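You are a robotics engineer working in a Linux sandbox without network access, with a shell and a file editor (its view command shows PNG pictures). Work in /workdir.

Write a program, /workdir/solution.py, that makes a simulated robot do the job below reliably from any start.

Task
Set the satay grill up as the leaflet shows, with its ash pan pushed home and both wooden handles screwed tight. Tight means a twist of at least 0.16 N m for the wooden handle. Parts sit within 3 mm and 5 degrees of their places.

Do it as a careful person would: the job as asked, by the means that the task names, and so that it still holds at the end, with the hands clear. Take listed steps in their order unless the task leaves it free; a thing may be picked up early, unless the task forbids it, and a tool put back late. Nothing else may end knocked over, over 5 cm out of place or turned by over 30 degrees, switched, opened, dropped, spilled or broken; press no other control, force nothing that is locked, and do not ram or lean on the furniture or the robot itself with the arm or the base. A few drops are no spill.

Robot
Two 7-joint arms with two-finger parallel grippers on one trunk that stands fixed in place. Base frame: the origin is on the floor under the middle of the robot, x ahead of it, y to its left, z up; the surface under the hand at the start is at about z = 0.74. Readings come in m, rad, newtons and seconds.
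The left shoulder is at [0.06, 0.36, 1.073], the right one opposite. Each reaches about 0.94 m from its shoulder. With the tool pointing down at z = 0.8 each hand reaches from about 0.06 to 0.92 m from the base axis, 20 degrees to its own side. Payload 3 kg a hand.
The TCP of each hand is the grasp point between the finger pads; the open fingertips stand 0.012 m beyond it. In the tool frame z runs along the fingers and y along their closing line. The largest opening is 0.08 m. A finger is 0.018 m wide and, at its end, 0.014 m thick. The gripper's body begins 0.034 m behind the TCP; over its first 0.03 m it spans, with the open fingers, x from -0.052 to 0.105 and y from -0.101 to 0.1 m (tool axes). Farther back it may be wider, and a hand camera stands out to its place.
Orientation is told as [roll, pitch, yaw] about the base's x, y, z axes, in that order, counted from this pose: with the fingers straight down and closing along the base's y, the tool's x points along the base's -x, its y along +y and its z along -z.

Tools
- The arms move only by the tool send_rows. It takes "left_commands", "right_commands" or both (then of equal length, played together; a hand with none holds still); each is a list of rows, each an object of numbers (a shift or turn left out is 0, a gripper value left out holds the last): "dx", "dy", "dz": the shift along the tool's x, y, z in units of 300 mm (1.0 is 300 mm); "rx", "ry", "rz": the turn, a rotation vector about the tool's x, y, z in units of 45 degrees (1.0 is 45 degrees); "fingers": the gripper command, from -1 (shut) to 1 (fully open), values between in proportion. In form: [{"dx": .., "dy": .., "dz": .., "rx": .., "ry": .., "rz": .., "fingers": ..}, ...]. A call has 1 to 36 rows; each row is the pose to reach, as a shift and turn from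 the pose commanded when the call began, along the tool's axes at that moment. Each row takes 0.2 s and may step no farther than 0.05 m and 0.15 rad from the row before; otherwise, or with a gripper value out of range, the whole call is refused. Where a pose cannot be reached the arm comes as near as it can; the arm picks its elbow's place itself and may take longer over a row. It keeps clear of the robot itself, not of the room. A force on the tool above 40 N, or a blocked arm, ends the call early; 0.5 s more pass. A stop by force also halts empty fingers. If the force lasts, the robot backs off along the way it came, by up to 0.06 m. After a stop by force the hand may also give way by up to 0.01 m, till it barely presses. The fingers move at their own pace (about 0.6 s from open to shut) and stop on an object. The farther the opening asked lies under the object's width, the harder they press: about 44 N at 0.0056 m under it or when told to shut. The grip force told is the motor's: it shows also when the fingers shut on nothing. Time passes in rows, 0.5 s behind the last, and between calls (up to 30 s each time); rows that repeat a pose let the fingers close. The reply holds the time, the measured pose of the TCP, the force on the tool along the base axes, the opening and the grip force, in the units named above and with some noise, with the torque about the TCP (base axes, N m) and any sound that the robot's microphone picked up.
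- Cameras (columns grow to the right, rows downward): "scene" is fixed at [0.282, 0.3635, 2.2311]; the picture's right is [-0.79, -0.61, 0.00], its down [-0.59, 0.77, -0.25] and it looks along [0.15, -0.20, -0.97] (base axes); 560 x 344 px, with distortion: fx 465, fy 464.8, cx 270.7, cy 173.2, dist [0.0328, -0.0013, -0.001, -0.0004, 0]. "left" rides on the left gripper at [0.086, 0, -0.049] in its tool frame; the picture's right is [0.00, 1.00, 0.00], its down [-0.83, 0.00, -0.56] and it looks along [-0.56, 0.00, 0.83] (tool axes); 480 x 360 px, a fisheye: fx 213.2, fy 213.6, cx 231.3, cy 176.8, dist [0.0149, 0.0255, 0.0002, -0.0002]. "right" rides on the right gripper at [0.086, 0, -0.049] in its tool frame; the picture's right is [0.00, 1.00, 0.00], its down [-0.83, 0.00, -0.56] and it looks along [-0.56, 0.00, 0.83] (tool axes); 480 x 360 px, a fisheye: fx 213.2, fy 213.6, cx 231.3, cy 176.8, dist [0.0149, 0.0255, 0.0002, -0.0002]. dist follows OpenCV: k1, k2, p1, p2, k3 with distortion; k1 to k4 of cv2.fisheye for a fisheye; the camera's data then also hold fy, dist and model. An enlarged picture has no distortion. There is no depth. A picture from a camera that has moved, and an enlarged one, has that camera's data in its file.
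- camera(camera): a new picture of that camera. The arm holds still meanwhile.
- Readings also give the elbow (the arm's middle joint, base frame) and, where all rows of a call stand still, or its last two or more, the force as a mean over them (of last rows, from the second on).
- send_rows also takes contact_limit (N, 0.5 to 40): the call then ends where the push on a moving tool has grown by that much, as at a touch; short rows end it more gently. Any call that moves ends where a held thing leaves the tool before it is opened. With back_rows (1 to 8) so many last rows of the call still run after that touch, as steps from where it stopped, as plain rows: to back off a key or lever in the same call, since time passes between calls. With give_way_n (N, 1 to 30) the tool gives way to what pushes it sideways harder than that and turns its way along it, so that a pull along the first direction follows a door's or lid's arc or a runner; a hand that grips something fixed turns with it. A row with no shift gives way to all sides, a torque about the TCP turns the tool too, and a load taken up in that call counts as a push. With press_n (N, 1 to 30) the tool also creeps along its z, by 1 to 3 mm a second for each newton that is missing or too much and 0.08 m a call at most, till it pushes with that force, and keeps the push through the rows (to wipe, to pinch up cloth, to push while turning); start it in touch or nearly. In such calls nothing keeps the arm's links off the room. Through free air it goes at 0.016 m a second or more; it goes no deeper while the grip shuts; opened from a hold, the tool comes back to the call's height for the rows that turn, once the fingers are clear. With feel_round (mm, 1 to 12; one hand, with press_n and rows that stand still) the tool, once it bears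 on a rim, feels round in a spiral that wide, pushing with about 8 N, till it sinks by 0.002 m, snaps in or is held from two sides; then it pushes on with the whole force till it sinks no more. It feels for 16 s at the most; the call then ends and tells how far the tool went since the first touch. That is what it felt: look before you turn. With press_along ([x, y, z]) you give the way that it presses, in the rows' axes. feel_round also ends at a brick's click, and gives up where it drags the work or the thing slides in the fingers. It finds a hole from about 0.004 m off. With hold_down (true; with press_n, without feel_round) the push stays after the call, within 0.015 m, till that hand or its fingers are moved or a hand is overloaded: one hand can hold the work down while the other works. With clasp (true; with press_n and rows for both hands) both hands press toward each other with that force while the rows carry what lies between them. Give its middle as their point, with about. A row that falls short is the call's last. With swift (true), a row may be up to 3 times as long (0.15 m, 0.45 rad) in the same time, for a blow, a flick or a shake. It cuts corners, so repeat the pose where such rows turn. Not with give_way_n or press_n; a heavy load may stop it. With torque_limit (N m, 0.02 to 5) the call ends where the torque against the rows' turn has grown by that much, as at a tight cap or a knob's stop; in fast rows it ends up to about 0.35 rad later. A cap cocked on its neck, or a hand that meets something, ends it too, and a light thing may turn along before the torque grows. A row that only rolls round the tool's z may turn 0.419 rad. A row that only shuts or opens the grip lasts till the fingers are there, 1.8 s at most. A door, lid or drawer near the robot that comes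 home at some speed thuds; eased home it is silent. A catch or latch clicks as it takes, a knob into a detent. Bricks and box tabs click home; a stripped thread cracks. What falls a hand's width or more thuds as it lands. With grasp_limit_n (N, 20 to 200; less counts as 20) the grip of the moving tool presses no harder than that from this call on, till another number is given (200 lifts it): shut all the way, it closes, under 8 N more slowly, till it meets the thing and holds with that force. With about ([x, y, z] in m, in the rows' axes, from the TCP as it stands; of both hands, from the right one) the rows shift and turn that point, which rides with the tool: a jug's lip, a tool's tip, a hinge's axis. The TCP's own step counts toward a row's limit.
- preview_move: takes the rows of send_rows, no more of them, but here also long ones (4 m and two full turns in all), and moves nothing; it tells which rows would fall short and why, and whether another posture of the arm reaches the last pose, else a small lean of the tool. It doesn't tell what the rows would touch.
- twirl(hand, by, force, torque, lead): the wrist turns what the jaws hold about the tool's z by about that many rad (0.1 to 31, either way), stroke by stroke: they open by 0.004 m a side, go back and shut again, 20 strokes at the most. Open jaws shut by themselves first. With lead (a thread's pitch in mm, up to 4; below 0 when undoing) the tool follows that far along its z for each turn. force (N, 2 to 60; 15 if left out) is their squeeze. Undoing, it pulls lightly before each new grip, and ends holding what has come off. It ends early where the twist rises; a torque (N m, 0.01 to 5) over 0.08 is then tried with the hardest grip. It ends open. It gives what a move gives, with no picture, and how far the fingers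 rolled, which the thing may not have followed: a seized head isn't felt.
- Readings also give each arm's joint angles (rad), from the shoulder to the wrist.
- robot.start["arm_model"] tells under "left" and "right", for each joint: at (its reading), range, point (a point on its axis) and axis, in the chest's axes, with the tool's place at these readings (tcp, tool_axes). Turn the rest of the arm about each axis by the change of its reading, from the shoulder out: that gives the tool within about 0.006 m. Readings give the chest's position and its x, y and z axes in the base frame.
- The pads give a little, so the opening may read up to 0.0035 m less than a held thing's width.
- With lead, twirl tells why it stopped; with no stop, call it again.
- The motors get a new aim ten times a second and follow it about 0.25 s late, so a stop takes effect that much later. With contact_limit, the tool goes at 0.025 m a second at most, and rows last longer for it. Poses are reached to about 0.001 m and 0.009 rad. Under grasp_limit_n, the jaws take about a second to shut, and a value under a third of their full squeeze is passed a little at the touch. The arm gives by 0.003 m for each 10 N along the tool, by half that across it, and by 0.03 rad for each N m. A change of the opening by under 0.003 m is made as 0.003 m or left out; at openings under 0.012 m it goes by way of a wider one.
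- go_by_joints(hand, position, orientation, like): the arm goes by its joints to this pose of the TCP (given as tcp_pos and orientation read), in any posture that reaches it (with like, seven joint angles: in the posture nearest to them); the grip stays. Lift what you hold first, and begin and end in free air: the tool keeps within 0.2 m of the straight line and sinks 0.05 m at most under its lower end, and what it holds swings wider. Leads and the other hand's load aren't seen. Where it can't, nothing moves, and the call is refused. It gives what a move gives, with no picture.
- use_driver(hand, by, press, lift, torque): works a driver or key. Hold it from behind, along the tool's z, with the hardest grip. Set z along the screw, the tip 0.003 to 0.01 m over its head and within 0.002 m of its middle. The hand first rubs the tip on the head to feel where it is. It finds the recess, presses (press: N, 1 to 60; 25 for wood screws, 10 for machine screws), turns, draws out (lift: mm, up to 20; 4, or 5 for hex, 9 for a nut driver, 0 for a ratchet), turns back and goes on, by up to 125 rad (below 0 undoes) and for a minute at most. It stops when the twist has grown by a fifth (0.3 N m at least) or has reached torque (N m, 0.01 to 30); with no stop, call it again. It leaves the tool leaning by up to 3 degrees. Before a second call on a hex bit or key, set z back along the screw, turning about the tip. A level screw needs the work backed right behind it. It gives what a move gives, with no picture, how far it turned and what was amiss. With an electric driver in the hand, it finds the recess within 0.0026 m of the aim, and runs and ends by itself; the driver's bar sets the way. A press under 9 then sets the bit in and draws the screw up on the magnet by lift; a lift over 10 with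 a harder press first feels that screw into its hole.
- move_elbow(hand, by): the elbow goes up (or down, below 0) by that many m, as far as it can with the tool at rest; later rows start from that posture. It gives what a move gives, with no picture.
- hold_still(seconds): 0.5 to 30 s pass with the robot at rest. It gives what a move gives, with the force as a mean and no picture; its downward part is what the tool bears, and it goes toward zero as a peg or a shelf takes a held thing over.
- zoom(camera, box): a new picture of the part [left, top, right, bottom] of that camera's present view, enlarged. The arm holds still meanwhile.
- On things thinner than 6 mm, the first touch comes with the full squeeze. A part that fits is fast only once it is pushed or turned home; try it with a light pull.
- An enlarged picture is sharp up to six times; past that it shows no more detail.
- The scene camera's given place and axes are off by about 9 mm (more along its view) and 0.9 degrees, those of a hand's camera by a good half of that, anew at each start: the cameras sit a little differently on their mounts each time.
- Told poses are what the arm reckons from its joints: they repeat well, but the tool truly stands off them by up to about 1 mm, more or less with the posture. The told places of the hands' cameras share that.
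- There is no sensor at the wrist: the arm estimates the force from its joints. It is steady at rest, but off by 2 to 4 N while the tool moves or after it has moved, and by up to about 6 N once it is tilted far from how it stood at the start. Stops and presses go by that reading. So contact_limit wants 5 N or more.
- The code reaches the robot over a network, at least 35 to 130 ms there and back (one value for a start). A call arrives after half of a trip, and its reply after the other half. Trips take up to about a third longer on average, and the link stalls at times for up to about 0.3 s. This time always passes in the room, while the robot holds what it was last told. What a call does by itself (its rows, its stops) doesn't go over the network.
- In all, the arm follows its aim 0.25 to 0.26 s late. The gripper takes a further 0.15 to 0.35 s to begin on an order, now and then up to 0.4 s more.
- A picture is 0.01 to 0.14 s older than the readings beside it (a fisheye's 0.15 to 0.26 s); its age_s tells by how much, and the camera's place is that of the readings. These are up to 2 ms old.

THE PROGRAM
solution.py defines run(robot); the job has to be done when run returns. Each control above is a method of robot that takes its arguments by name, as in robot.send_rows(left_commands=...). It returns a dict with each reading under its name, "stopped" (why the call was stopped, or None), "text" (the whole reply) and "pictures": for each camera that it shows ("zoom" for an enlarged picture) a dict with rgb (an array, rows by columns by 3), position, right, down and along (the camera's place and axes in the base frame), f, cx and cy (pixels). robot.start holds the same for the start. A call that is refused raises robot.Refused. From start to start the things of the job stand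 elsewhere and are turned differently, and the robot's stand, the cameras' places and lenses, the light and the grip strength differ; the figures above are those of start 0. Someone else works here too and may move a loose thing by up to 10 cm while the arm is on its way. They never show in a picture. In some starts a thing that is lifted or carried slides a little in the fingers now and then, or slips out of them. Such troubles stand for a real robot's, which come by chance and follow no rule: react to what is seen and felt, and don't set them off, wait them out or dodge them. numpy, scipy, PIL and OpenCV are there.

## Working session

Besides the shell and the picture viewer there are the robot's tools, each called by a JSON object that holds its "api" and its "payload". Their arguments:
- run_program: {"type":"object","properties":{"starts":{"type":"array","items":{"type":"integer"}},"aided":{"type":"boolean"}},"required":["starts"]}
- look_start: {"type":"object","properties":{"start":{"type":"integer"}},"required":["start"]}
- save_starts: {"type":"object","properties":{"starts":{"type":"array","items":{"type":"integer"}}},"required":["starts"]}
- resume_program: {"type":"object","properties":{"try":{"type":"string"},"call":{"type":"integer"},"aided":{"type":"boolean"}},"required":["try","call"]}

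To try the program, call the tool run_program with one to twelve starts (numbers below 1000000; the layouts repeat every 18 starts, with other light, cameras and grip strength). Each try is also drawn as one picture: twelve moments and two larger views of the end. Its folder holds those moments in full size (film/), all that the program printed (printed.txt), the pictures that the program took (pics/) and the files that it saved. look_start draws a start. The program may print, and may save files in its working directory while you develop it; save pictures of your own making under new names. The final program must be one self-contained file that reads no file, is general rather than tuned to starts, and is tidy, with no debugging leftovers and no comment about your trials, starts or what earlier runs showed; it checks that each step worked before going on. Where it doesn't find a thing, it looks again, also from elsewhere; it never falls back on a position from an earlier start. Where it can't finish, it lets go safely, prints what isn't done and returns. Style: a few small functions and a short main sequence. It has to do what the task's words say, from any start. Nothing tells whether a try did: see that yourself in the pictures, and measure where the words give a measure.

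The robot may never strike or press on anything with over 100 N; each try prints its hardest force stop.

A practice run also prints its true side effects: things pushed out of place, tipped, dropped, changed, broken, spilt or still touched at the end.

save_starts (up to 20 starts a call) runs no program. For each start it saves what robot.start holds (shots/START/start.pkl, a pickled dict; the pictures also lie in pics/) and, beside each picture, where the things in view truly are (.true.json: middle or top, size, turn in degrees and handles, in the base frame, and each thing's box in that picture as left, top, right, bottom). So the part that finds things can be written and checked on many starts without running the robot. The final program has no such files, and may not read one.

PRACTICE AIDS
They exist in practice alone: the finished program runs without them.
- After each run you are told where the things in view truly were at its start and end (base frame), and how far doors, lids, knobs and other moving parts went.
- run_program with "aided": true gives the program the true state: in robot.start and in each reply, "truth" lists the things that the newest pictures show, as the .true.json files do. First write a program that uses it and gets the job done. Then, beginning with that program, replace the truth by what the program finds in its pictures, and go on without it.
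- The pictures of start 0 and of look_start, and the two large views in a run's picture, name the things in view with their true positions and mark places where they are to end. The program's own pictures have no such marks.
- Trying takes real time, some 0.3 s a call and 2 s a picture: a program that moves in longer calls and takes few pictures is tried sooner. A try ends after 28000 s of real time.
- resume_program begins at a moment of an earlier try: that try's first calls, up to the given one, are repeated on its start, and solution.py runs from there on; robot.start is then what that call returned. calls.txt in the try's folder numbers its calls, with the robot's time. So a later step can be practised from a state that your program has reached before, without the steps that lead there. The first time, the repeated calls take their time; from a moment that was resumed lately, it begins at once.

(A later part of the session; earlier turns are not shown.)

```bash
cd /workdir && cat src/c_vision.py src/d_finding.py
```

```text
# ---------------------------------------------------------------- pictures

CAMERA = shift(0.086, 0, -0.049) @ turn(y=-0.597) @ turn(z=PI / 2)
GAMMA = 2.2


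class View:
    """A picture from an arm's camera, and the hand that may hide things in it."""

    def __init__(self, picture, arm):
        self.picture, self.arm, self.told = picture, arm, camera_pose(picture)
        self.tool = self.told @ inv(CAMERA)
        self.hand = arm.hand, self.tool
        self.image = cv2.GaussianBlur((picture["rgb"].astype(np.float32) + 25) ** GAMMA, (0, 0), 0.7)
        self.grain = np.median(steps_in(np.log(self.image))) + 0.01

    @property
    def pose(self):
        return self.told @ self.arm.mount_error

    def pixels(self, points):
        return project(self.picture, points)

    def inside(self, pixels):
        height, width = self.image.shape[:2]
        framed = ((pixels > 3) & (pixels < (width - 4, height - 4))).all(-1)
        return framed & (norm(pixels - (self.picture["cx"], self.picture["cy"]), axis=-1) < 0.5 * width)

    def sample(self, image, pixels):
        pixels = pixels.astype(np.float32)
        return cv2.remap(image, pixels, None, cv2.INTER_LINEAR, borderMode=cv2.BORDER_REPLICATE)

    def hidden(self, points, blocks):
        """Whether each point (camera frame) lies behind one of the given shapes."""
        result = np.zeros(len(points), bool)
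        for shape, pose in blocks:
            into = inv(pose) @ self.pose
            result |= shape.hides(apply(into, points), into[:3, 3], 1 * MM)
        return result

    def cover(self, mask, shape, pose, reach):
        """Clears the mask where the shape shows, grown by about that much."""
        points = apply(inv(self.pose) @ pose, shape.cloud)
        points = points[points[:, 2] > 0.025]
        for (u, v), depth in zip(self.pixels(points).round().astype(int), norm(points, axis=1)):
            cv2.circle(mask, (u, v), round(reach * self.picture["f"] / depth), 0, -1)


def camera_pose(picture):
    pose = shift(*picture["position"])
    axes = np.c_[picture["right"], picture["down"], picture["along"]]
    pose[:3, :3] = Rotation.from_matrix(axes).as_matrix()
    return pose


def project(picture, points):
    """The pixels of points that are given in the camera's frame."""
    angle = np.arctan2(norm(points[..., :2], axis=-1, keepdims=True), points[..., 2:])
    bent = 1 + sum(k * angle ** (2 * i + 2) for i, k in enumerate(picture["dist"]))
    return unit(points[..., :2]) * angle * bent * (picture["f"], picture["fy"]) + (picture["cx"], picture["cy"])


def steps_in(colours):
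    return norm(colours[:, 2:] - colours[:, :-2], axis=2)


def edges_across(view, pixels, along, reach):
    """The edges on a line across each pixel: their ratings from 0 to 1 and their exact offsets."""
    line = pixels[:, None] + np.arange(-reach - 1, reach + 2)[:, None] * along[:, None, ::-1] * (1, -1)
    colours = sum(view.sample(view.image, line + k * along[:, None]) for k in (-2, 0, 2))
    step, contrast = steps_in(colours), steps_in(np.log(colours)) / view.grain
    left, right = np.roll(step, 1, 1), np.roll(step, -1, 1)
    peak = (step > left) & (step >= right)
    peak[:, [0, -1]] = False
    offsets = np.where(peak, (right - left) / (2 * (2 * step - left - right) + 1e-6), 0)
    return peak * contrast ** 2 / (contrast ** 2 + 14), offsets + np.arange(-reach, reach + 1)


def measure(shape, view, placing, blocks, x, reach):
    """For each edge point that shows: the edges across it, and how many pixels it moves
    across per unit of each unknown."""
    pose = placing(x, view)
    shown = shape.outline(inv(pose)[:3, 3])
    shown = shown[view.inside(view.pixels(apply(pose, shape.points[shown])))]
    shown = shown[~view.hidden(apply(pose, shape.points[shown]), blocks)]
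    if not len(shown):
        return np.zeros((0, 2 * reach + 1)), np.zeros((0, 2 * reach + 1)), np.zeros((0, len(x)))
    points = shape.points[shown]
    pixels = view.pixels(apply(pose, points))
    along = unit(view.pixels(apply(pose, points + 0.1 * MM * shape.tangents[shown])) - pixels)
    moves = [view.pixels(apply(placing(x + step, view), points)) - pixels for step in np.eye(len(x)) * 0.01]
    return *edges_across(view, pixels, along, reach), (moves * along[:, ::-1] * (1, -1)).sum(-1).T / 0.01


def search_edges(peaks, slopes):
    """A shrinking random search for the change of the unknowns that meets the most edges."""
    random, size, reach = np.random.default_rng(0), slopes.shape[1], peaks.shape[1] // 2
    mean, spread = np.zeros(size), np.eye(size)
    rows = np.arange(len(peaks))
    for _ in range(10):
        width = np.sqrt(((slopes @ spread) * slopes).sum(1).mean())
        smooth = gaussian_filter1d(peaks, max(0.7, width / 6), axis=1, mode="constant")
        tries = np.vstack([mean, random.multivariate_normal(mean, spread, 500)])
        columns = np.clip((tries @ slopes.T).round().astype(int) + reach, 0, 2 * reach)
        best = tries[np.argsort(-smooth[rows, columns].mean(1))[:25]]
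        mean, spread = best[:8].mean(0), 0.7 * np.cov(best.T) + 0.2 * spread
    return mean


def fit(sights, size):
    """Fits shapes to the edges in pictures. A sight is a shape, a view, placing(x, view) and what
    may hide the shape. The placing is the shape's pose in the camera's frame for unknowns x, each
    expected within about 1. Gives x and the share of the edges that were found."""
    x, share = np.zeros(size), 0.0
    for reach, width in [(60, None), (6, 2.0), (5, 1.2), (4, 0.8), (4, 0.8)]:
        peaks, offsets, slopes = map(np.vstack, zip(*(measure(*sight, x, reach) for sight in sights)))
        if len(peaks) < 12:
            return x, 0.0
        if width is None:
            few = slice(None, None, 1 + len(peaks) // 1200)
            x = search_edges(peaks[few], slopes[few])
            continue
        change = np.zeros(size)
        for _ in range(6):
            weights = peaks * np.exp(-0.5 * ((offsets - (slopes @ change)[:, None]) / width) ** 2)
            normal = slopes.T @ (slopes * weights.sum(1)[:, None]) + 4 * np.eye(size)
            change = np.linalg.solve(normal, slopes.T @ (weights * offsets).sum(1) - 4 * x)
        x, share = x + change, (weights.max(1) > 0.25).mean()
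    return x, share


def fit_pose(shape, pose, views, axes, spread, blocks=()):
    """Fits a pose that may be off by about the spread: mm along and degrees about the axes."""
    free = np.diag(spread * MM_AND_DEG)[np.array(spread) > 0]

    def moved(x):
        return axes @ nudge(x @ free) @ inv(axes) @ pose

    def placing(x, view):
        return inv(view.pose) @ moved(x)

    x, share = fit([(shape, view, placing, [view.hand, *blocks]) for view in views], len(free))
    return moved(x), share


# ---------------------------------------------------------------- finding things

TABLE = 0.74
CELL = 3 * MM
CORNER = np.array([0.15, -0.85])
CELLS = CORNER + CELL * np.indices((360, 620)).transpose(1, 2, 0)


@dataclass(eq=False)
class Thing:
    """A thing and its pose; seat is its place in the grill's frame once it is fitted."""
    kind: Kind
    pose: np.ndarray
    seat: np.ndarray = None

    @property
    def body(self):
        return self.kind.shape, self.pose

    @property
    def middle(self):
        return apply(self.pose, self.kind.shape.middle)[0]


def ramp(values, start, end):
    return np.clip((values - start) / (end - start), 0, 1)


def plane_at(height, cells=CELLS):
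    return np.dstack([cells, np.full(cells.shape[:2], TABLE + height * MM)])


def colours_in(view):
    """How much each pixel looks like each stuff, judged against the table's own colour."""
    light = np.log(cv2.GaussianBlur(view.picture["rgb"].astype(np.float32), (0, 0), 0.8) + 8)
    tint = light - light[..., 1:2] * np.float32([1, 0, 1])
    if view.arm.table_tint is None:
        pixels = view.pixels(apply(inv(view.pose), plane_at(0)[110:240:3, 110:490:3]))
        view.arm.table_tint = np.median(view.sample(tint, pixels)[view.inside(pixels)], 0)
    red, bright, blue = (tint - view.arm.table_tint).transpose(2, 0, 1)
    colours = {"table": ramp(blue, 0.22, 0.1) * ramp(abs(red), 0.16, 0.08),
               "wood": ramp(red + blue / 4, 0.09, 0.17) * ramp(red, -0.02, 0.06),
               "blue": ramp(blue - red, 0.75, 0.95) * ramp(blue, 0.45, 0.6)}
    colours["metal"] = 1 - sum(colours.values()).clip(max=1)
    colours["dark"] = colours["metal"] * ramp(bright, -0.6, -1.0)
    return colours


def footprint(shape, pose):
    """The cells that the shape covers, in a square with the pose's place in its middle."""
    half = int(norm(apply(pose, shape.cloud)[:, :2], axis=1).max() / CELL) + 6
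    image = np.zeros((8 * half + 4, 8 * half + 4), np.float32)
    for solid in shape.solids:
        corners = (apply(pose, solid)[:, 1::-1] / CELL + half + 0.5) * 4
        cv2.fillConvexPoly(image, cv2.convexHull(corners.astype(np.int32)), 1)
    return cv2.resize(image, None, fx=0.25, fy=0.25, interpolation=cv2.INTER_AREA)


def disc(radius):
    return cv2.getStructuringElement(cv2.MORPH_ELLIPSE, (2 * radius + 1, 2 * radius + 1))


class Overview:
    """The table from above, put together from many views. What is known is struck out."""

    def __init__(self, views):
        self.views = views
        self.colours = [colours_in(view) for view in views]
        self.masks = [view.inside(np.indices(view.image.shape[1::-1]).T).astype(np.float32, order="C") for view in views]
        for view, mask in zip(views, self.masks):
            view.cover(mask, *view.hand, 8 * MM)
        bare = cv2.erode((self.level(0, "table")[0] > 0.6).astype(np.uint8), disc(2))
        outline = max(cv2.findContours(bare, cv2.RETR_EXTERNAL, cv2.CHAIN_APPROX_SIMPLE)[0], key=len)
        self.top = cv2.fillConvexPoly(0 * bare, cv2.boxPoints(cv2.minAreaRect(outline)).astype(np.int32), 1)

    def strike(self, thing):
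        for view, mask in zip(self.views, self.masks):
            view.cover(mask, *thing.body, 4 * MM)

    def level(self, height, *colours):
        """For each cell at that height: the share of the views that show each colour there."""
        points, sums = plane_at(height), 0
        for view, mask, shown in zip(self.views, self.masks, self.colours):
            near = apply(inv(view.pose), points).astype(np.float32)
            layers = np.dstack([mask * shown[colour] for colour in colours] + [mask])
            weight = ramp(norm(near, axis=-1, keepdims=True), 0.85, 0.35) ** 2
            sums = sums + weight * view.sample(layers, view.pixels(near))
        return ((sums[..., :-1] + 0.01) / (sums[..., -1:] + 0.02)).astype(np.float32).transpose(2, 0, 1)

    def guesses(self, kind, count):
        """The poses at which the kind's footprint best matches its colour, with table round it."""
        stuff, table = self.level(kind.height, kind.colour, "table")
        stuff, table = stuff ** 3 * self.top, 1 - (1 - table) ** 3
        poses = [turn(z=yaw * DEG) @ rest for rest in kind.rests for yaw in range(0, kind.period, 3)]
        scores = []
        for pose in poses:
            inner = footprint(kind.shape, pose)
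            rim = cv2.dilate(inner, disc(4)) - cv2.dilate(inner, disc(1))
            scores.append(cv2.filter2D(stuff, -1, inner / inner.sum()) * cv2.filter2D(table, -1, rim / rim.sum()))
        best, which = np.max(scores, 0), np.argmax(scores, 0)
        for _ in range(count):
            i, j = np.unravel_index(best.argmax(), best.shape)
            yield shift(*CELLS[i, j], TABLE) @ poses[which[i, j]], best[i, j]
            cv2.circle(best, (j, i), 7, 0, -1)

    def find(self, kind, others):
        """The best match for a thing of that kind that rests on the table, if there is one."""
        found = []
        for pose, score in self.guesses(kind, 3):
            for guess in (pose, reversed_end_for_end(kind, pose))[:1 + (kind.period == 360)]:
                fitted, share = fit_resting(kind, guess, self.views, others)
                found.append((share * score ** 0.5, share, fitted))
        rating, share, pose = max(found, key=lambda item: item[0])
        return Thing(kind, pose) if share > 0.45 and rating > 0.28 else None

    def heaps(self):
        """Heights (mm) to keep over the other things on the table. They may rise toward the back;
        the widest one, the leaflet, does so steeply."""
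        table = self.level(0, "table")[0]
        doubtful, covered = (cv2.morphologyEx(self.top * (table < limit), cv2.MORPH_OPEN, disc(3)) for limit in (0.55, 0.25))
        labels = cv2.connectedComponents(doubtful)[1] * covered
        outlines = [cv2.convexHull(cv2.findNonZero(np.uint8(labels == label))) for label in np.unique(labels)[1:]]
        heights = np.zeros(table.shape)
        for rank, outline in enumerate(sorted(outlines, key=lambda outline: -np.ptp(outline[..., 0]))):
            inside = cv2.fillConvexPoly(0 * covered, outline, 1)
            depth = inside.cumsum(0) * CELL / MM
            heights = np.maximum(heights, inside * (25 + 0.4 * depth if rank else 12 + 2 * depth))
        return heights.clip(max=280)


def reversed_end_for_end(kind, pose):
    pivot = shift(*apply(pose, kind.shape.cloud).mean(0))
    return pivot @ turn(z=PI) @ inv(pivot) @ pose


def fit_resting(kind, pose, views, others, slack=4):
    """Fits a thing that keeps its height and may be off by some millimetres."""
    spread = (slack, slack, 0, 0, 0, (kind.period > 1) * min(8, slack * MM / kind.shape.radius / DEG))
    axes = shift(*apply(pose, kind.shape.middle)[0])
    return fit_pose(kind.shape, pose, views, axes, spread, [other.body for other in others])


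def calibrate(views, grill):
    """Fits the grill and the open fingertips together with how each camera sits on its hand."""
    arms = list(dict.fromkeys(view.arm for view in views))
    spreads = np.array([(4, 4, 1, 0, 0, 1.5)] + [(3.5, 3.5, 6, 0.35, 0.35, 0.35)] * len(arms)) * MM_AND_DEG

    def poses(x):
        return [nudge(twist) for twist in x.reshape(-1, 6) * spreads]

    def tool_placing(x, view):
        return inv(CAMERA @ poses(x)[1 + arms.index(view.arm)])

    def grill_placing(x, view):
        return tool_placing(x, view) @ inv(view.tool) @ grill @ poses(x)[0]

    x, share = fit([(GRILL.shape, view, grill_placing, [view.hand]) for view in views]
                   + [(FINGERTIPS, view, tool_placing, []) for view in views], spreads.size)
    change, *errors = poses(x)
    return share, grill @ change, dict(zip(arms, errors))
```

```bash
cd /workdir && cat src/e_arms.py src/f_planning.py
```

```text
# ---------------------------------------------------------------- arms

SHOULDER = np.array([0.06, 0.36, 1.073])
UPPER_ARM, FOREARM, WRIST_OFFSET, WRIST_TO_TCP = 0.3266, 0.3928, 0.088, 0.207
HAND_BALLS = np.array([(0, -60, -70), (0, 60, -70), (60, 0, -70), (0, 0, -140), (0, 0, -200), (0, 0, -260)]) * MM
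BALL_RADIUS = 0.058


def angle_about(axis, a, b):
    return np.arctan2(dot(np.cross(a, b), axis), dot(a, b))


class Posture:
    """About how an arm stands at each of many tool poses, with its elbow on top: its joints,
    balls that cover it, and its slack (under 0: out of reach; 1: at ease)."""

    def __init__(self, side, tools):
        shoulder, along, up = SHOULDER * (1, side, 1), tools[..., :3, 2], np.array([0, 0, 1])
        wrist = flange = tools[..., :3, 3] - WRIST_TO_TCP * along - shoulder
        for _ in range(5):
            span, ahead = norm(wrist, axis=-1, keepdims=True), unit(wrist * (1, 1, 0))
            rise = np.arcsin(wrist[..., 2:] / span)
            at_shoulder, at_wrist = (np.arccos(np.clip((a * a + span * span - b * b) / (2 * a * span), -1, 1))
                                     for a, b in ((UPPER_ARM, FOREARM), (FOREARM, UPPER_ARM)))
            pitch, across = rise - at_wrist - 0.212, np.cross(up, ahead)
            forearm = np.cos(pitch) * ahead + np.sin(pitch) * up
            hinge = np.cross(forearm, along) + 0.8 * (across - dot(across, along) * along)
            out = np.cross(along, unit(hinge))
            wrist = flange - WRIST_OFFSET * out
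        roll, bend = angle_about(forearm, across, hinge), angle_about(unit(hinge), forearm, along)
        twist = (side * angle_about(-along, out, -tools[..., :3, 0]) + 1.25 * PI) % (2 * PI) - PI
        self.joints = np.concatenate([
            -side * np.arctan2(ahead[..., 1:2], ahead[..., :1]), 1.315 - rise - at_shoulder, 0 * span,
            0.467 + at_shoulder + at_wrist, -side * roll, bend, twist - PI / 4], -1)
        self.slack = np.concatenate([
            (0.706 - span) / 0.03, (2.2 - abs(roll)) / 0.6, (bend + 0.45) / 0.3, (2.75 - abs(twist)) / 0.5,
            (norm(hinge, axis=-1, keepdims=True) - 0.3) / 0.3], -1).min(-1).clip(max=1)
        elbow = UPPER_ARM * (np.cos(rise + at_shoulder) * ahead + np.sin(rise + at_shoulder) * up)
        links = np.stack([shoulder + elbow + t * (wrist - elbow) for t in np.linspace(0, 1, 7)], -2)
        self.span = span[..., 0]
        self.balls = np.concatenate([links, apply(tools, HAND_BALLS)], -2)


def apart(balls, others):
    """How far one arm stays from the other."""
    return norm(balls[..., None, :] - others[..., None, :, :], axis=-1).min((-1, -2)) - 2 * BALL_RADIUS


def straight(a, b, step=0.035, swing=0.11):
    distance, angle = gap(a, b)
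    return between(a, b, int(max(distance / step, angle / swing)) + 1)


def sweep(a, b, long_way=False):
    """Poses on the straight way from a to b that turn about the vertical and lean evenly."""
    ends = []
    for pose in (a, b):
        w, x, y, z = Rotation.from_matrix((pose @ DOWN)[:3, :3]).as_quat(scalar_first=True)
        yaw = 2 * np.arctan2(z, w)
        ends.append(np.r_[pose[:3, 3], yaw, twist_of(turn(z=-yaw) @ pose @ DOWN)[3:5]])
    change = ends[1] - ends[0]
    change[3] = (change[3] + PI) % (2 * PI) - PI
    change[3] -= long_way * np.sign(change[3]) * 2 * PI
    count = int(max(norm(change[:3]) / 0.035, norm(change[3:]) / 0.11)) + 1
    steps = (ends[0] + change * i / count for i in range(1, count + 1))
    return [flat(*step[:4]) @ turn(*step[4:]) @ DOWN for step in steps]


def row(move):
    twist = twist_of(move) / ([0.3] * 3 + [PI / 4] * 3)
    return dict(zip(("dx", "dy", "dz", "rx", "ry", "rz"), map(float, twist)))


class Link:
    """The robot's controls, with its newest readings."""

    def __init__(self, robot):
        self.robot, self.readings = robot, dict(robot.start)

    def call(self, control, **arguments):
        try:
            reply = getattr(self.robot, control)(**arguments)
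        except self.robot.Refused as refusal:
            raise Trouble(f"the robot refused {control}: {refusal}") from None
        self.readings.update(reply)
        return reply

    def drive(self, paths, opening=None, **options):
        """Leads each arm through its poses. Tells why the move was stopped, if it was."""
        fingers = {} if opening is None else {"fingers": opening / 0.04 - 1}
        paths = {arm: [*path, path[-1]] for arm, path in paths.items()}
        for first in range(0, max(map(len, paths.values())), 36):
            commands = {f"{arm.name}_commands": [row(inv(arm.pose) @ pose) | fingers for pose in path[first:first + 36]]
                        for arm, path in paths.items()}
            stopped = self.call("send_rows", **commands, **options)["stopped"]
            if stopped:
                return stopped
        return None


class Arm:
    """One arm with its gripper and its camera."""

    def __init__(self, link, name, side):
        self.link, self.name, self.side = link, name, side
        self.parked = flat(0.4, 0.05 + side * 0.5, 1.08, -side * 0.95) @ DOWN @ turn(y=-0.35)
        self.parked_balls = self.posture(self.parked).balls
        self.mount_error = np.eye(4)
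        self.table_tint = None
        self.load = None    # the thing between the fingers
        self.held = None    # ... and its pose in the tool's frame

    def reading(self, key):
        return self.link.readings[f"{self.name}_{key}"]

    @property
    def pose(self):
        pose = shift(*self.reading("tcp_pos"))
        pose[:3, :3] = Rotation.from_euler("xyz", self.reading("orientation")).as_matrix()
        return pose @ DOWN

    @property
    def hand(self):
        return hand_shape(2 * round(self.reading("opening") / (2 * MM)))

    @property
    def cloud(self):
        """Points on the hand and on its load, in the tool's frame."""
        load = [apply(self.held, self.load.kind.shape.cloud)] if self.load else []
        return np.vstack([self.hand.cloud, *load])

    @property
    def balls(self):
        return self.posture(self.pose).balls

    def posture(self, tools):
        return Posture(self.side, np.asarray(tools))

    def look(self):
        return View(self.link.call("camera", camera=self.name)["pictures"][self.name], self)

    def follow(self, path, opening=None, **options):
        stopped = self.link.drive({self: path}, opening, **options)
        distance, angle = gap(self.pose, path[-1])
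        if stopped or distance > 0.012 or angle > 0.06:
            raise Trouble(f"the {self.name} hand did not get where it was sent ({stopped})")

    def settle(self, target):
        """Goes straight to a near pose and takes out what is left of the error."""
        for _ in range(3):
            self.follow(straight(self.pose, target, 0.015))
            distance, angle = gap(self.pose, target)
            if distance < 0.6 * MM and angle < 0.35 * DEG:
                return

    def feel(self, target, limit=10):
        """Goes slowly toward a pose till it is there or touches; tells how far it fell short."""
        self.link.drive({self: straight(self.pose, target, 0.004)}, contact_limit=limit)
        return gap(self.pose, target)[0]

    def grip(self, opening):
        self.link.call("send_rows", **{f"{self.name}_commands": [{"fingers": opening / 0.04 - 1}]})
        return self.reading("opening")


# ---------------------------------------------------------------- planning

MARGINS = (2, 5, 9, 14)
CROWDING = np.array([np.inf, 3, 1, 0.3, 0])
HOVER = shift(z=0.06)
RELAY_COST = 5


class Relief:
    """The heights of things on a millimetre grid, grown by several margins."""

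    def __init__(self, things, heaps):
        heights = np.zeros(3 * np.array(heaps.shape), np.uint16)
        solids = [apply(thing.pose, solid) for thing in things for solid in thing.kind.shape.solids]
        for solid in sorted(solids, key=lambda solid: solid[:, 2].max()):
            corners = ((solid[:, :2] - CORNER) / MM).round().astype(np.int32)[:, ::-1]
            cv2.fillConvexPoly(heights, cv2.convexHull(corners), round((solid[:, 2].max() - TABLE) / MM))
        heights = np.maximum(heights, heaps.astype(np.uint16).repeat(3, 0).repeat(3, 1))
        self.floors = []
        for margin, more in zip(MARGINS, np.diff(MARGINS, prepend=0)):
            heights = cv2.dilate(heights, disc(more))
            self.floors.append(np.where(heights > 0, heights + margin, 3))

    def crowding(self, cloud, poses, over=0.0):
        """How much speaks against each pose of the points; without end where they would touch."""
        poses = (shift(*-CORNER, over - TABLE) @ np.reshape(poses, (-1, 4, 4)) / MM).astype(np.float32)
        result = np.zeros(len(poses))
        for i, pose in enumerate(poses):
            x, y, z = pose[:3, :3] @ cloud.T.astype(np.float32) + pose[:3, 3:]
            cells = np.ravel_multi_index((x.astype(int), y.astype(int)), self.floors[0].shape, mode="clip")
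            result[i] = CROWDING[sum((z >= floor.take(cells)).all() for floor in self.floors)]
        return result


def raised(pose, height):
    return shift(z=max(0, height - pose[2, 3])) @ pose


def find_way(arm, start, target, relief, cloud, other, lowest=0.06):
    """The lowest way for the hand and its load that keeps clear of all and of the other arm."""
    for height, long_way in product(TABLE + np.arange(lowest, 0.32, 0.025), (False, True)):
        a, b = raised(start, height), raised(target, height)
        across = [a, *sweep(a, b, long_way)]
        if relief.crowding(cloud, [a, b]).max() > 0.3:
            continue
        path = [*straight(start, a), *across, b, *straight(b, target)]
        posture = arm.posture(path)
        smooth = abs(np.diff(posture.joints, axis=0)).max() < 0.6
        if (smooth and posture.slack[1:].min() > min(0, posture.slack[0]) and apart(posture.balls, other).min() > 0.01
                and relief.crowding(cloud, across).max() <= 0.3):
            return path
    return None


@dataclass
class Move:
    """One hand takes a thing from one pose to another, which may be its seat."""
    arm: Arm
    grasp: Grasp
    start: np.ndarray
    end: np.ndarray
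    seat: np.ndarray = None


class World:
    """What is known of the table, and what the arms can do there."""

    def __init__(self, arms):
        self.arms, self.things, self.heaps, self.top = arms, [], np.zeros(CELLS.shape[:2]), None

    def all(self, kind):
        return [thing for thing in self.things if thing.kind is kind]

    @property
    def grill(self):
        return self.all(GRILL)[0]

    def loose(self, kind):
        return [thing for thing in self.all(kind) if thing.seat is None]

    def free_seats(self, kind):
        taken = [thing.seat for thing in self.all(kind)]
        return [seat for seat in kind.seats if not any(seat is other for other in taken)]

    def whole_grill(self):
        return [thing for thing in self.things if thing.kind is GRILL or thing.seat is not None]

    def put_grill(self, pose):
        change = pose @ inv(self.grill.pose)
        for thing in self.whole_grill():
            thing.pose = change @ thing.pose

    def others(self, *things):
        return [thing for thing in self.things if thing not in things]

    def relief(self, *without):
        return Relief(self.others(*without), self.heaps)

    def other_arm(self, arm):
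        return self.arms[arm is self.arms[0]]

    def strain(self, arm, tools):
        """How much speaks against each pose for the arm; without end where it is out of reach."""
        posture = arm.posture(tools)
        fine = (posture.slack > 0.1) & (apart(posture.balls, self.other_arm(arm).parked_balls) > 0.03)
        return np.where(fine, 3 * (1 - posture.slack) ** 2 + posture.span ** 2, np.inf)

    def holds(self, kind, poses, relief, approach=HOVER, taking=False):
        """What speaks against holding a thing, by arm, pose, spin and grasp."""
        total = np.full((2, len(poses), len(kind.spins), len(kind.grasps)), np.inf)
        for grasp, costs in zip(kind.grasps, np.moveaxis(total, -1, 0)):
            hand, tools = hand_shape(grasp.opening), np.array(poses)[:, None] @ kind.spins @ (grasp.taking if taking else grasp.pose)
            worth = apply(tools, np.vstack(hand.solids))[..., 2].min(-1) > TABLE + 3 * MM
            for arm, cost in zip(self.arms, costs):
                cost[worth] = np.maximum(self.strain(arm, tools[worth]), self.strain(arm, approach @ tools[worth]))
            worth = np.isfinite(costs).any(0)
            costs[:, worth] += grasp.cost + relief.crowding(hand.cloud, tools[worth])
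        return total

    def seat_holds(self, kind, seat, relief):
        entry = self.grill.pose @ place(*kind.entry) @ inv(self.grill.pose)
        costs = self.holds(kind, [self.grill.pose @ seat], relief, entry)
        if kind is HANDLE:
            costs[..., 1:] = np.inf
        return costs

    def on_table(self, cloud, poses):
        cells = ((apply(np.asarray(poses), cloud[::10])[..., :2] - CORNER) / CELL).astype(int)
        inner = cv2.erode(self.top, disc(5))
        return inner.take(np.ravel_multi_index(cells.T, inner.shape, mode="clip")).all(0)

    def spots(self, kind, relief):
        """Free places where a thing can be put down for a while."""
        turned = [turn(z=yaw * DEG) @ rest for rest in kind.rests
                  for yaw in range(0, kind.period if kind.spin > 30 or rest[2, 2] < 0.5 else 1, 30)]
        poses = np.array([shift(x, y, TABLE) @ pose for x in np.arange(0.4, 0.85, 0.05)
                          for y in np.arange(-0.5, 0.6, 0.05) for pose in turned]).reshape(-1, 4, 4)
        poses = poses[self.on_table(kind.shape.cloud, poses)]
        poses = list(poses[relief.crowding(kind.shape.cloud, poses, 4 * MM) == 0])
        return poses + [self.grill.pose @ RING] * (kind is HANDLE and bool(self.free_seats(POT)))

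    def workable(self, thing, relief, starts, ends, poses, seats):
        """The best pair of holds between which there is a way, as a move with its cost."""
        kind = thing.kind
        total = starts[:, :, :, None, :] + ends[:, :, None, :, :]
        order = np.argsort(total, axis=None)[:40]
        for a, p, first, last, g in zip(*np.unravel_index(order[np.isfinite(total.flat[order])], total.shape)):
            arm, grasp = self.arms[a], kind.grasps[g]
            move = Move(arm, grasp, thing.pose @ kind.spins[first], poses[p] @ kind.spins[last], seats[p])
            cloud = np.vstack([hand_shape(round(grasp.width)).cloud, apply(inv(grasp.pose), kind.shape.cloud)])
            if find_way(arm, HOVER @ move.start @ grasp.taking, self.entry(kind, move) @ grasp.pose, relief, cloud,
                        self.other_arm(arm).parked_balls):
                return total[a, p, first, last, g], move
        return np.inf, None

    def entry(self, kind, move):
        """The pose from which the thing goes straight to the move's end."""
        if move.seat is None:
            return shift(z=0.03) @ move.end
        return self.grill.pose @ place(*kind.entry) @ inv(self.grill.pose) @ move.end

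    def next_move(self, thing, relays=True):
        """The move that takes a thing to a seat, or else to a spot on its way there."""
        kind, relief, seats = thing.kind, self.relief(thing), self.free_seats(thing.kind)
        starts = self.holds(kind, [thing.pose], relief, taking=True)
        ends = np.concatenate([self.seat_holds(kind, seat, relief) for seat in seats], 1)
        direct = self.workable(thing, relief, starts, ends, [self.grill.pose @ seat for seat in seats], seats)
        spots = self.spots(kind, relief) if relays and direct[0] > 2 * RELAY_COST and np.isfinite(starts).any() else []
        if not spots:
            return direct
        stops, onward = self.holds(kind, spots, relief), ends.min((1, 2), keepdims=True)
        for _ in range(2):
            rest = (stops + onward).min((0, 2, 3), keepdims=True) + RELAY_COST
            onward = np.minimum(onward, (stops + rest).min((1, 2), keepdims=True))
        detour = norm(np.array(spots)[:, :2, 3] - self.grill.pose[:2, 3], axis=1)[:, None, None]
        relayed = self.workable(thing, relief, starts, stops + rest + detour, spots, [None] * len(spots))
        return min(direct, relayed, key=lambda found: found[0])


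# ---------------------------------------------------------------- planning to carry the grill

# Grips come in sets for opposite walls; either hand may take either set of a pair.
WALL_GRIPS = np.array([
    [Grasp(side * x, side * y, 100 + abs(tilt) / 10, 3, yaw, tilt).pose for yaw in yaws for tilt in (0, -30, 30)]
    for x, y, yaws in [(138.5, 0, (90, -90))] + [(x, y, (0, 180)) for x in (70, 90) for y in (-50.5, 50.5)]
    for side in (1, -1)])
TILT_COSTS = np.array([0, 1, 1, 0, 1, 1])
WORK_POINTS = [[(-197, 0), (-25, 55), (71, 0), (138, -88)], [(197, 0), (25, 30), (138, -88)]]
CARRY_COST = 4


@dataclass
class Carry:
    """Both hands take the grill by opposite walls and carry it through these poses."""
    grips: list
    path: np.ndarray


def two_hand_costs(world, poses, relief):
    """What speaks against holding the grill: by pose, pair of walls, left grip and right grip.
    Also gives the wrists' angles, in the same order."""
    hand, own = hand_shape(14).cloud, Relief(world.whole_grill(), 0 * world.heaps)
    fixed = own.crowding(hand, world.grill.pose @ WALL_GRIPS.reshape(-1, 4, 4)).reshape(-1, 6) + TILT_COSTS
    opposite = np.arange(len(WALL_GRIPS)) ^ 1
    postures, costs = [], []
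    for arm, walls in zip(world.arms, (slice(None), opposite)):
        tools = poses[:, None, None] @ WALL_GRIPS[walls]
        postures.append(arm.posture(tools))
        cost = np.where(postures[-1].slack > 0.15, 3 * (1 - postures[-1].slack) ** 2 + fixed[walls], np.inf)
        cost[np.isfinite(cost)] += relief.crowding(hand[::2], tools[np.isfinite(cost)])
        costs.append(cost)
    (left, right), total = postures, costs[0][..., None] + costs[1][..., None, :]
    pose, wall, a, b = fine = np.nonzero(np.isfinite(total))
    room = apart(left.balls[pose, wall, a], right.balls[pose, wall, b])
    total[fine] += np.where(room > 0.015, 30 * (0.06 - room).clip(0), np.inf)
    return total.reshape(len(poses), -1)


def plan_carry(world, start, end, relief):
    """The easiest carry between two poses, if there is one."""
    steps = np.array([start, *straight(start, end, 0.012, 0.05)])
    cloud = np.vstack([apply(inv(world.grill.pose) @ thing.pose, thing.kind.shape.cloud) for thing in world.whole_grill()])
    for lift in (0.015, 0.035, 0.06):
        path = shift(z=lift) @ steps
        if relief.crowding(cloud, path).max() <= 1:
            costs = two_hand_costs(world, np.array([start, *path[::3], end]), relief).max(0)
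            wall, a, b = np.unravel_index(costs.argmin(), (len(WALL_GRIPS), 6, 6))
            return Carry([WALL_GRIPS[wall, a], WALL_GRIPS[wall ^ 1, b]], path) if costs.min() < np.inf else None
    return None


def free_grill_poses(world, yaws, step, relief):
    poses = np.array([flat(x, y, TABLE, yaw * DEG) for x in np.arange(0.5, 0.8, step)
                      for y in np.arange(-0.1, 0.26, step) for yaw in yaws])
    cloud = GRILL.shape.cloud
    poses = poses[world.on_table(cloud[cloud[:, 2] < 0.03], poses)]
    return poses[relief.crowding(cloud, poses, 4 * MM) <= 1]


def awkwardness(world, poses):
    """For each pose of the grill: how hard it is to work on it, and to pick up what lies near."""
    total = np.zeros(len(poses))
    for arm, points in zip(world.arms, WORK_POINTS):
        tools = poses[:, None] @ np.array([Grasp(x, y, 120, 0, 90).pose for x, y in points])
        total += world.strain(arm, tools).clip(max=6).sum(1)
    alone = Relief(world.whole_grill(), 0 * world.heaps)
    into = world.grill.pose @ inv(poses)
    for rank, kind in enumerate(LEAFLET_ORDER):
        later = Relief([thing for other in LEAFLET_ORDER[rank + 1:] for thing in world.loose(other)], world.heaps)
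        for thing in world.loose(kind):
            costs = world.holds(kind, [thing.pose], later, taking=True).min((0, 1))
            best = np.full(len(poses), 15.0)
            for spin, grasp in zip(*np.unravel_index(np.argsort(costs, axis=None), costs.shape)):
                tool, hand = thing.pose @ kind.spins[spin] @ kind.grasps[grasp].taking, hand_shape(kind.grasps[grasp].opening)
                low, worse = hand.cloud[apply(tool, hand.cloud)[:, 2] < TABLE + 0.15][::2], best > costs[spin, grasp]
                best[worse] = np.minimum(best[worse], costs[spin, grasp] + alone.crowding(low, into[worse] @ tool))
            total += best + 15 * (alone.crowding(kind.shape.cloud[::3], into @ thing.pose, 4 * MM) > 1)
    return total


def plan_grill(world):
    """The carries that bring the grill to where it is easiest to work on, and what speaks against that."""
    here, relief = world.grill.pose, world.relief(*world.whole_grill())
    ends = np.array([here, *free_grill_poses(world, (-100, -90, -80), 0.015, relief)])
    poses = np.array([*ends, *free_grill_poses(world, (-15, 0, 15, 90, 165, 180, 195), 0.03, relief)])
    finish = awkwardness(world, ends) + 100 * (ends[:, 1, 0] > -0.8)
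    holds = two_hand_costs(world, poses, relief)
    legs = np.array([(hold + holds).min(1) for hold in holds]) / 2 + CARRY_COST
    legs += 10 * norm(poses[:, None, :2, 3] - poses[:, :2, 3], axis=2)
    legs[poses[:, :2, 0] @ poses[:, :2, 0].T < -0.3] = np.inf
    for _ in range(30):
        costs, before = dijkstra(np.where(np.isfinite(legs), legs, 0), indices=0, return_predecessors=True)
        stop = last = np.argmin(costs[:len(ends)] + finish)
        carries = []
        while stop and (carry := plan_carry(world, poses[before[stop]], poses[stop], relief)):
            carries.insert(0, carry)
            stop = before[stop]
        if not stop:
            return costs[last] + finish[last], carries
        legs[before[stop], stop] = np.inf
    return finish[0], []
```

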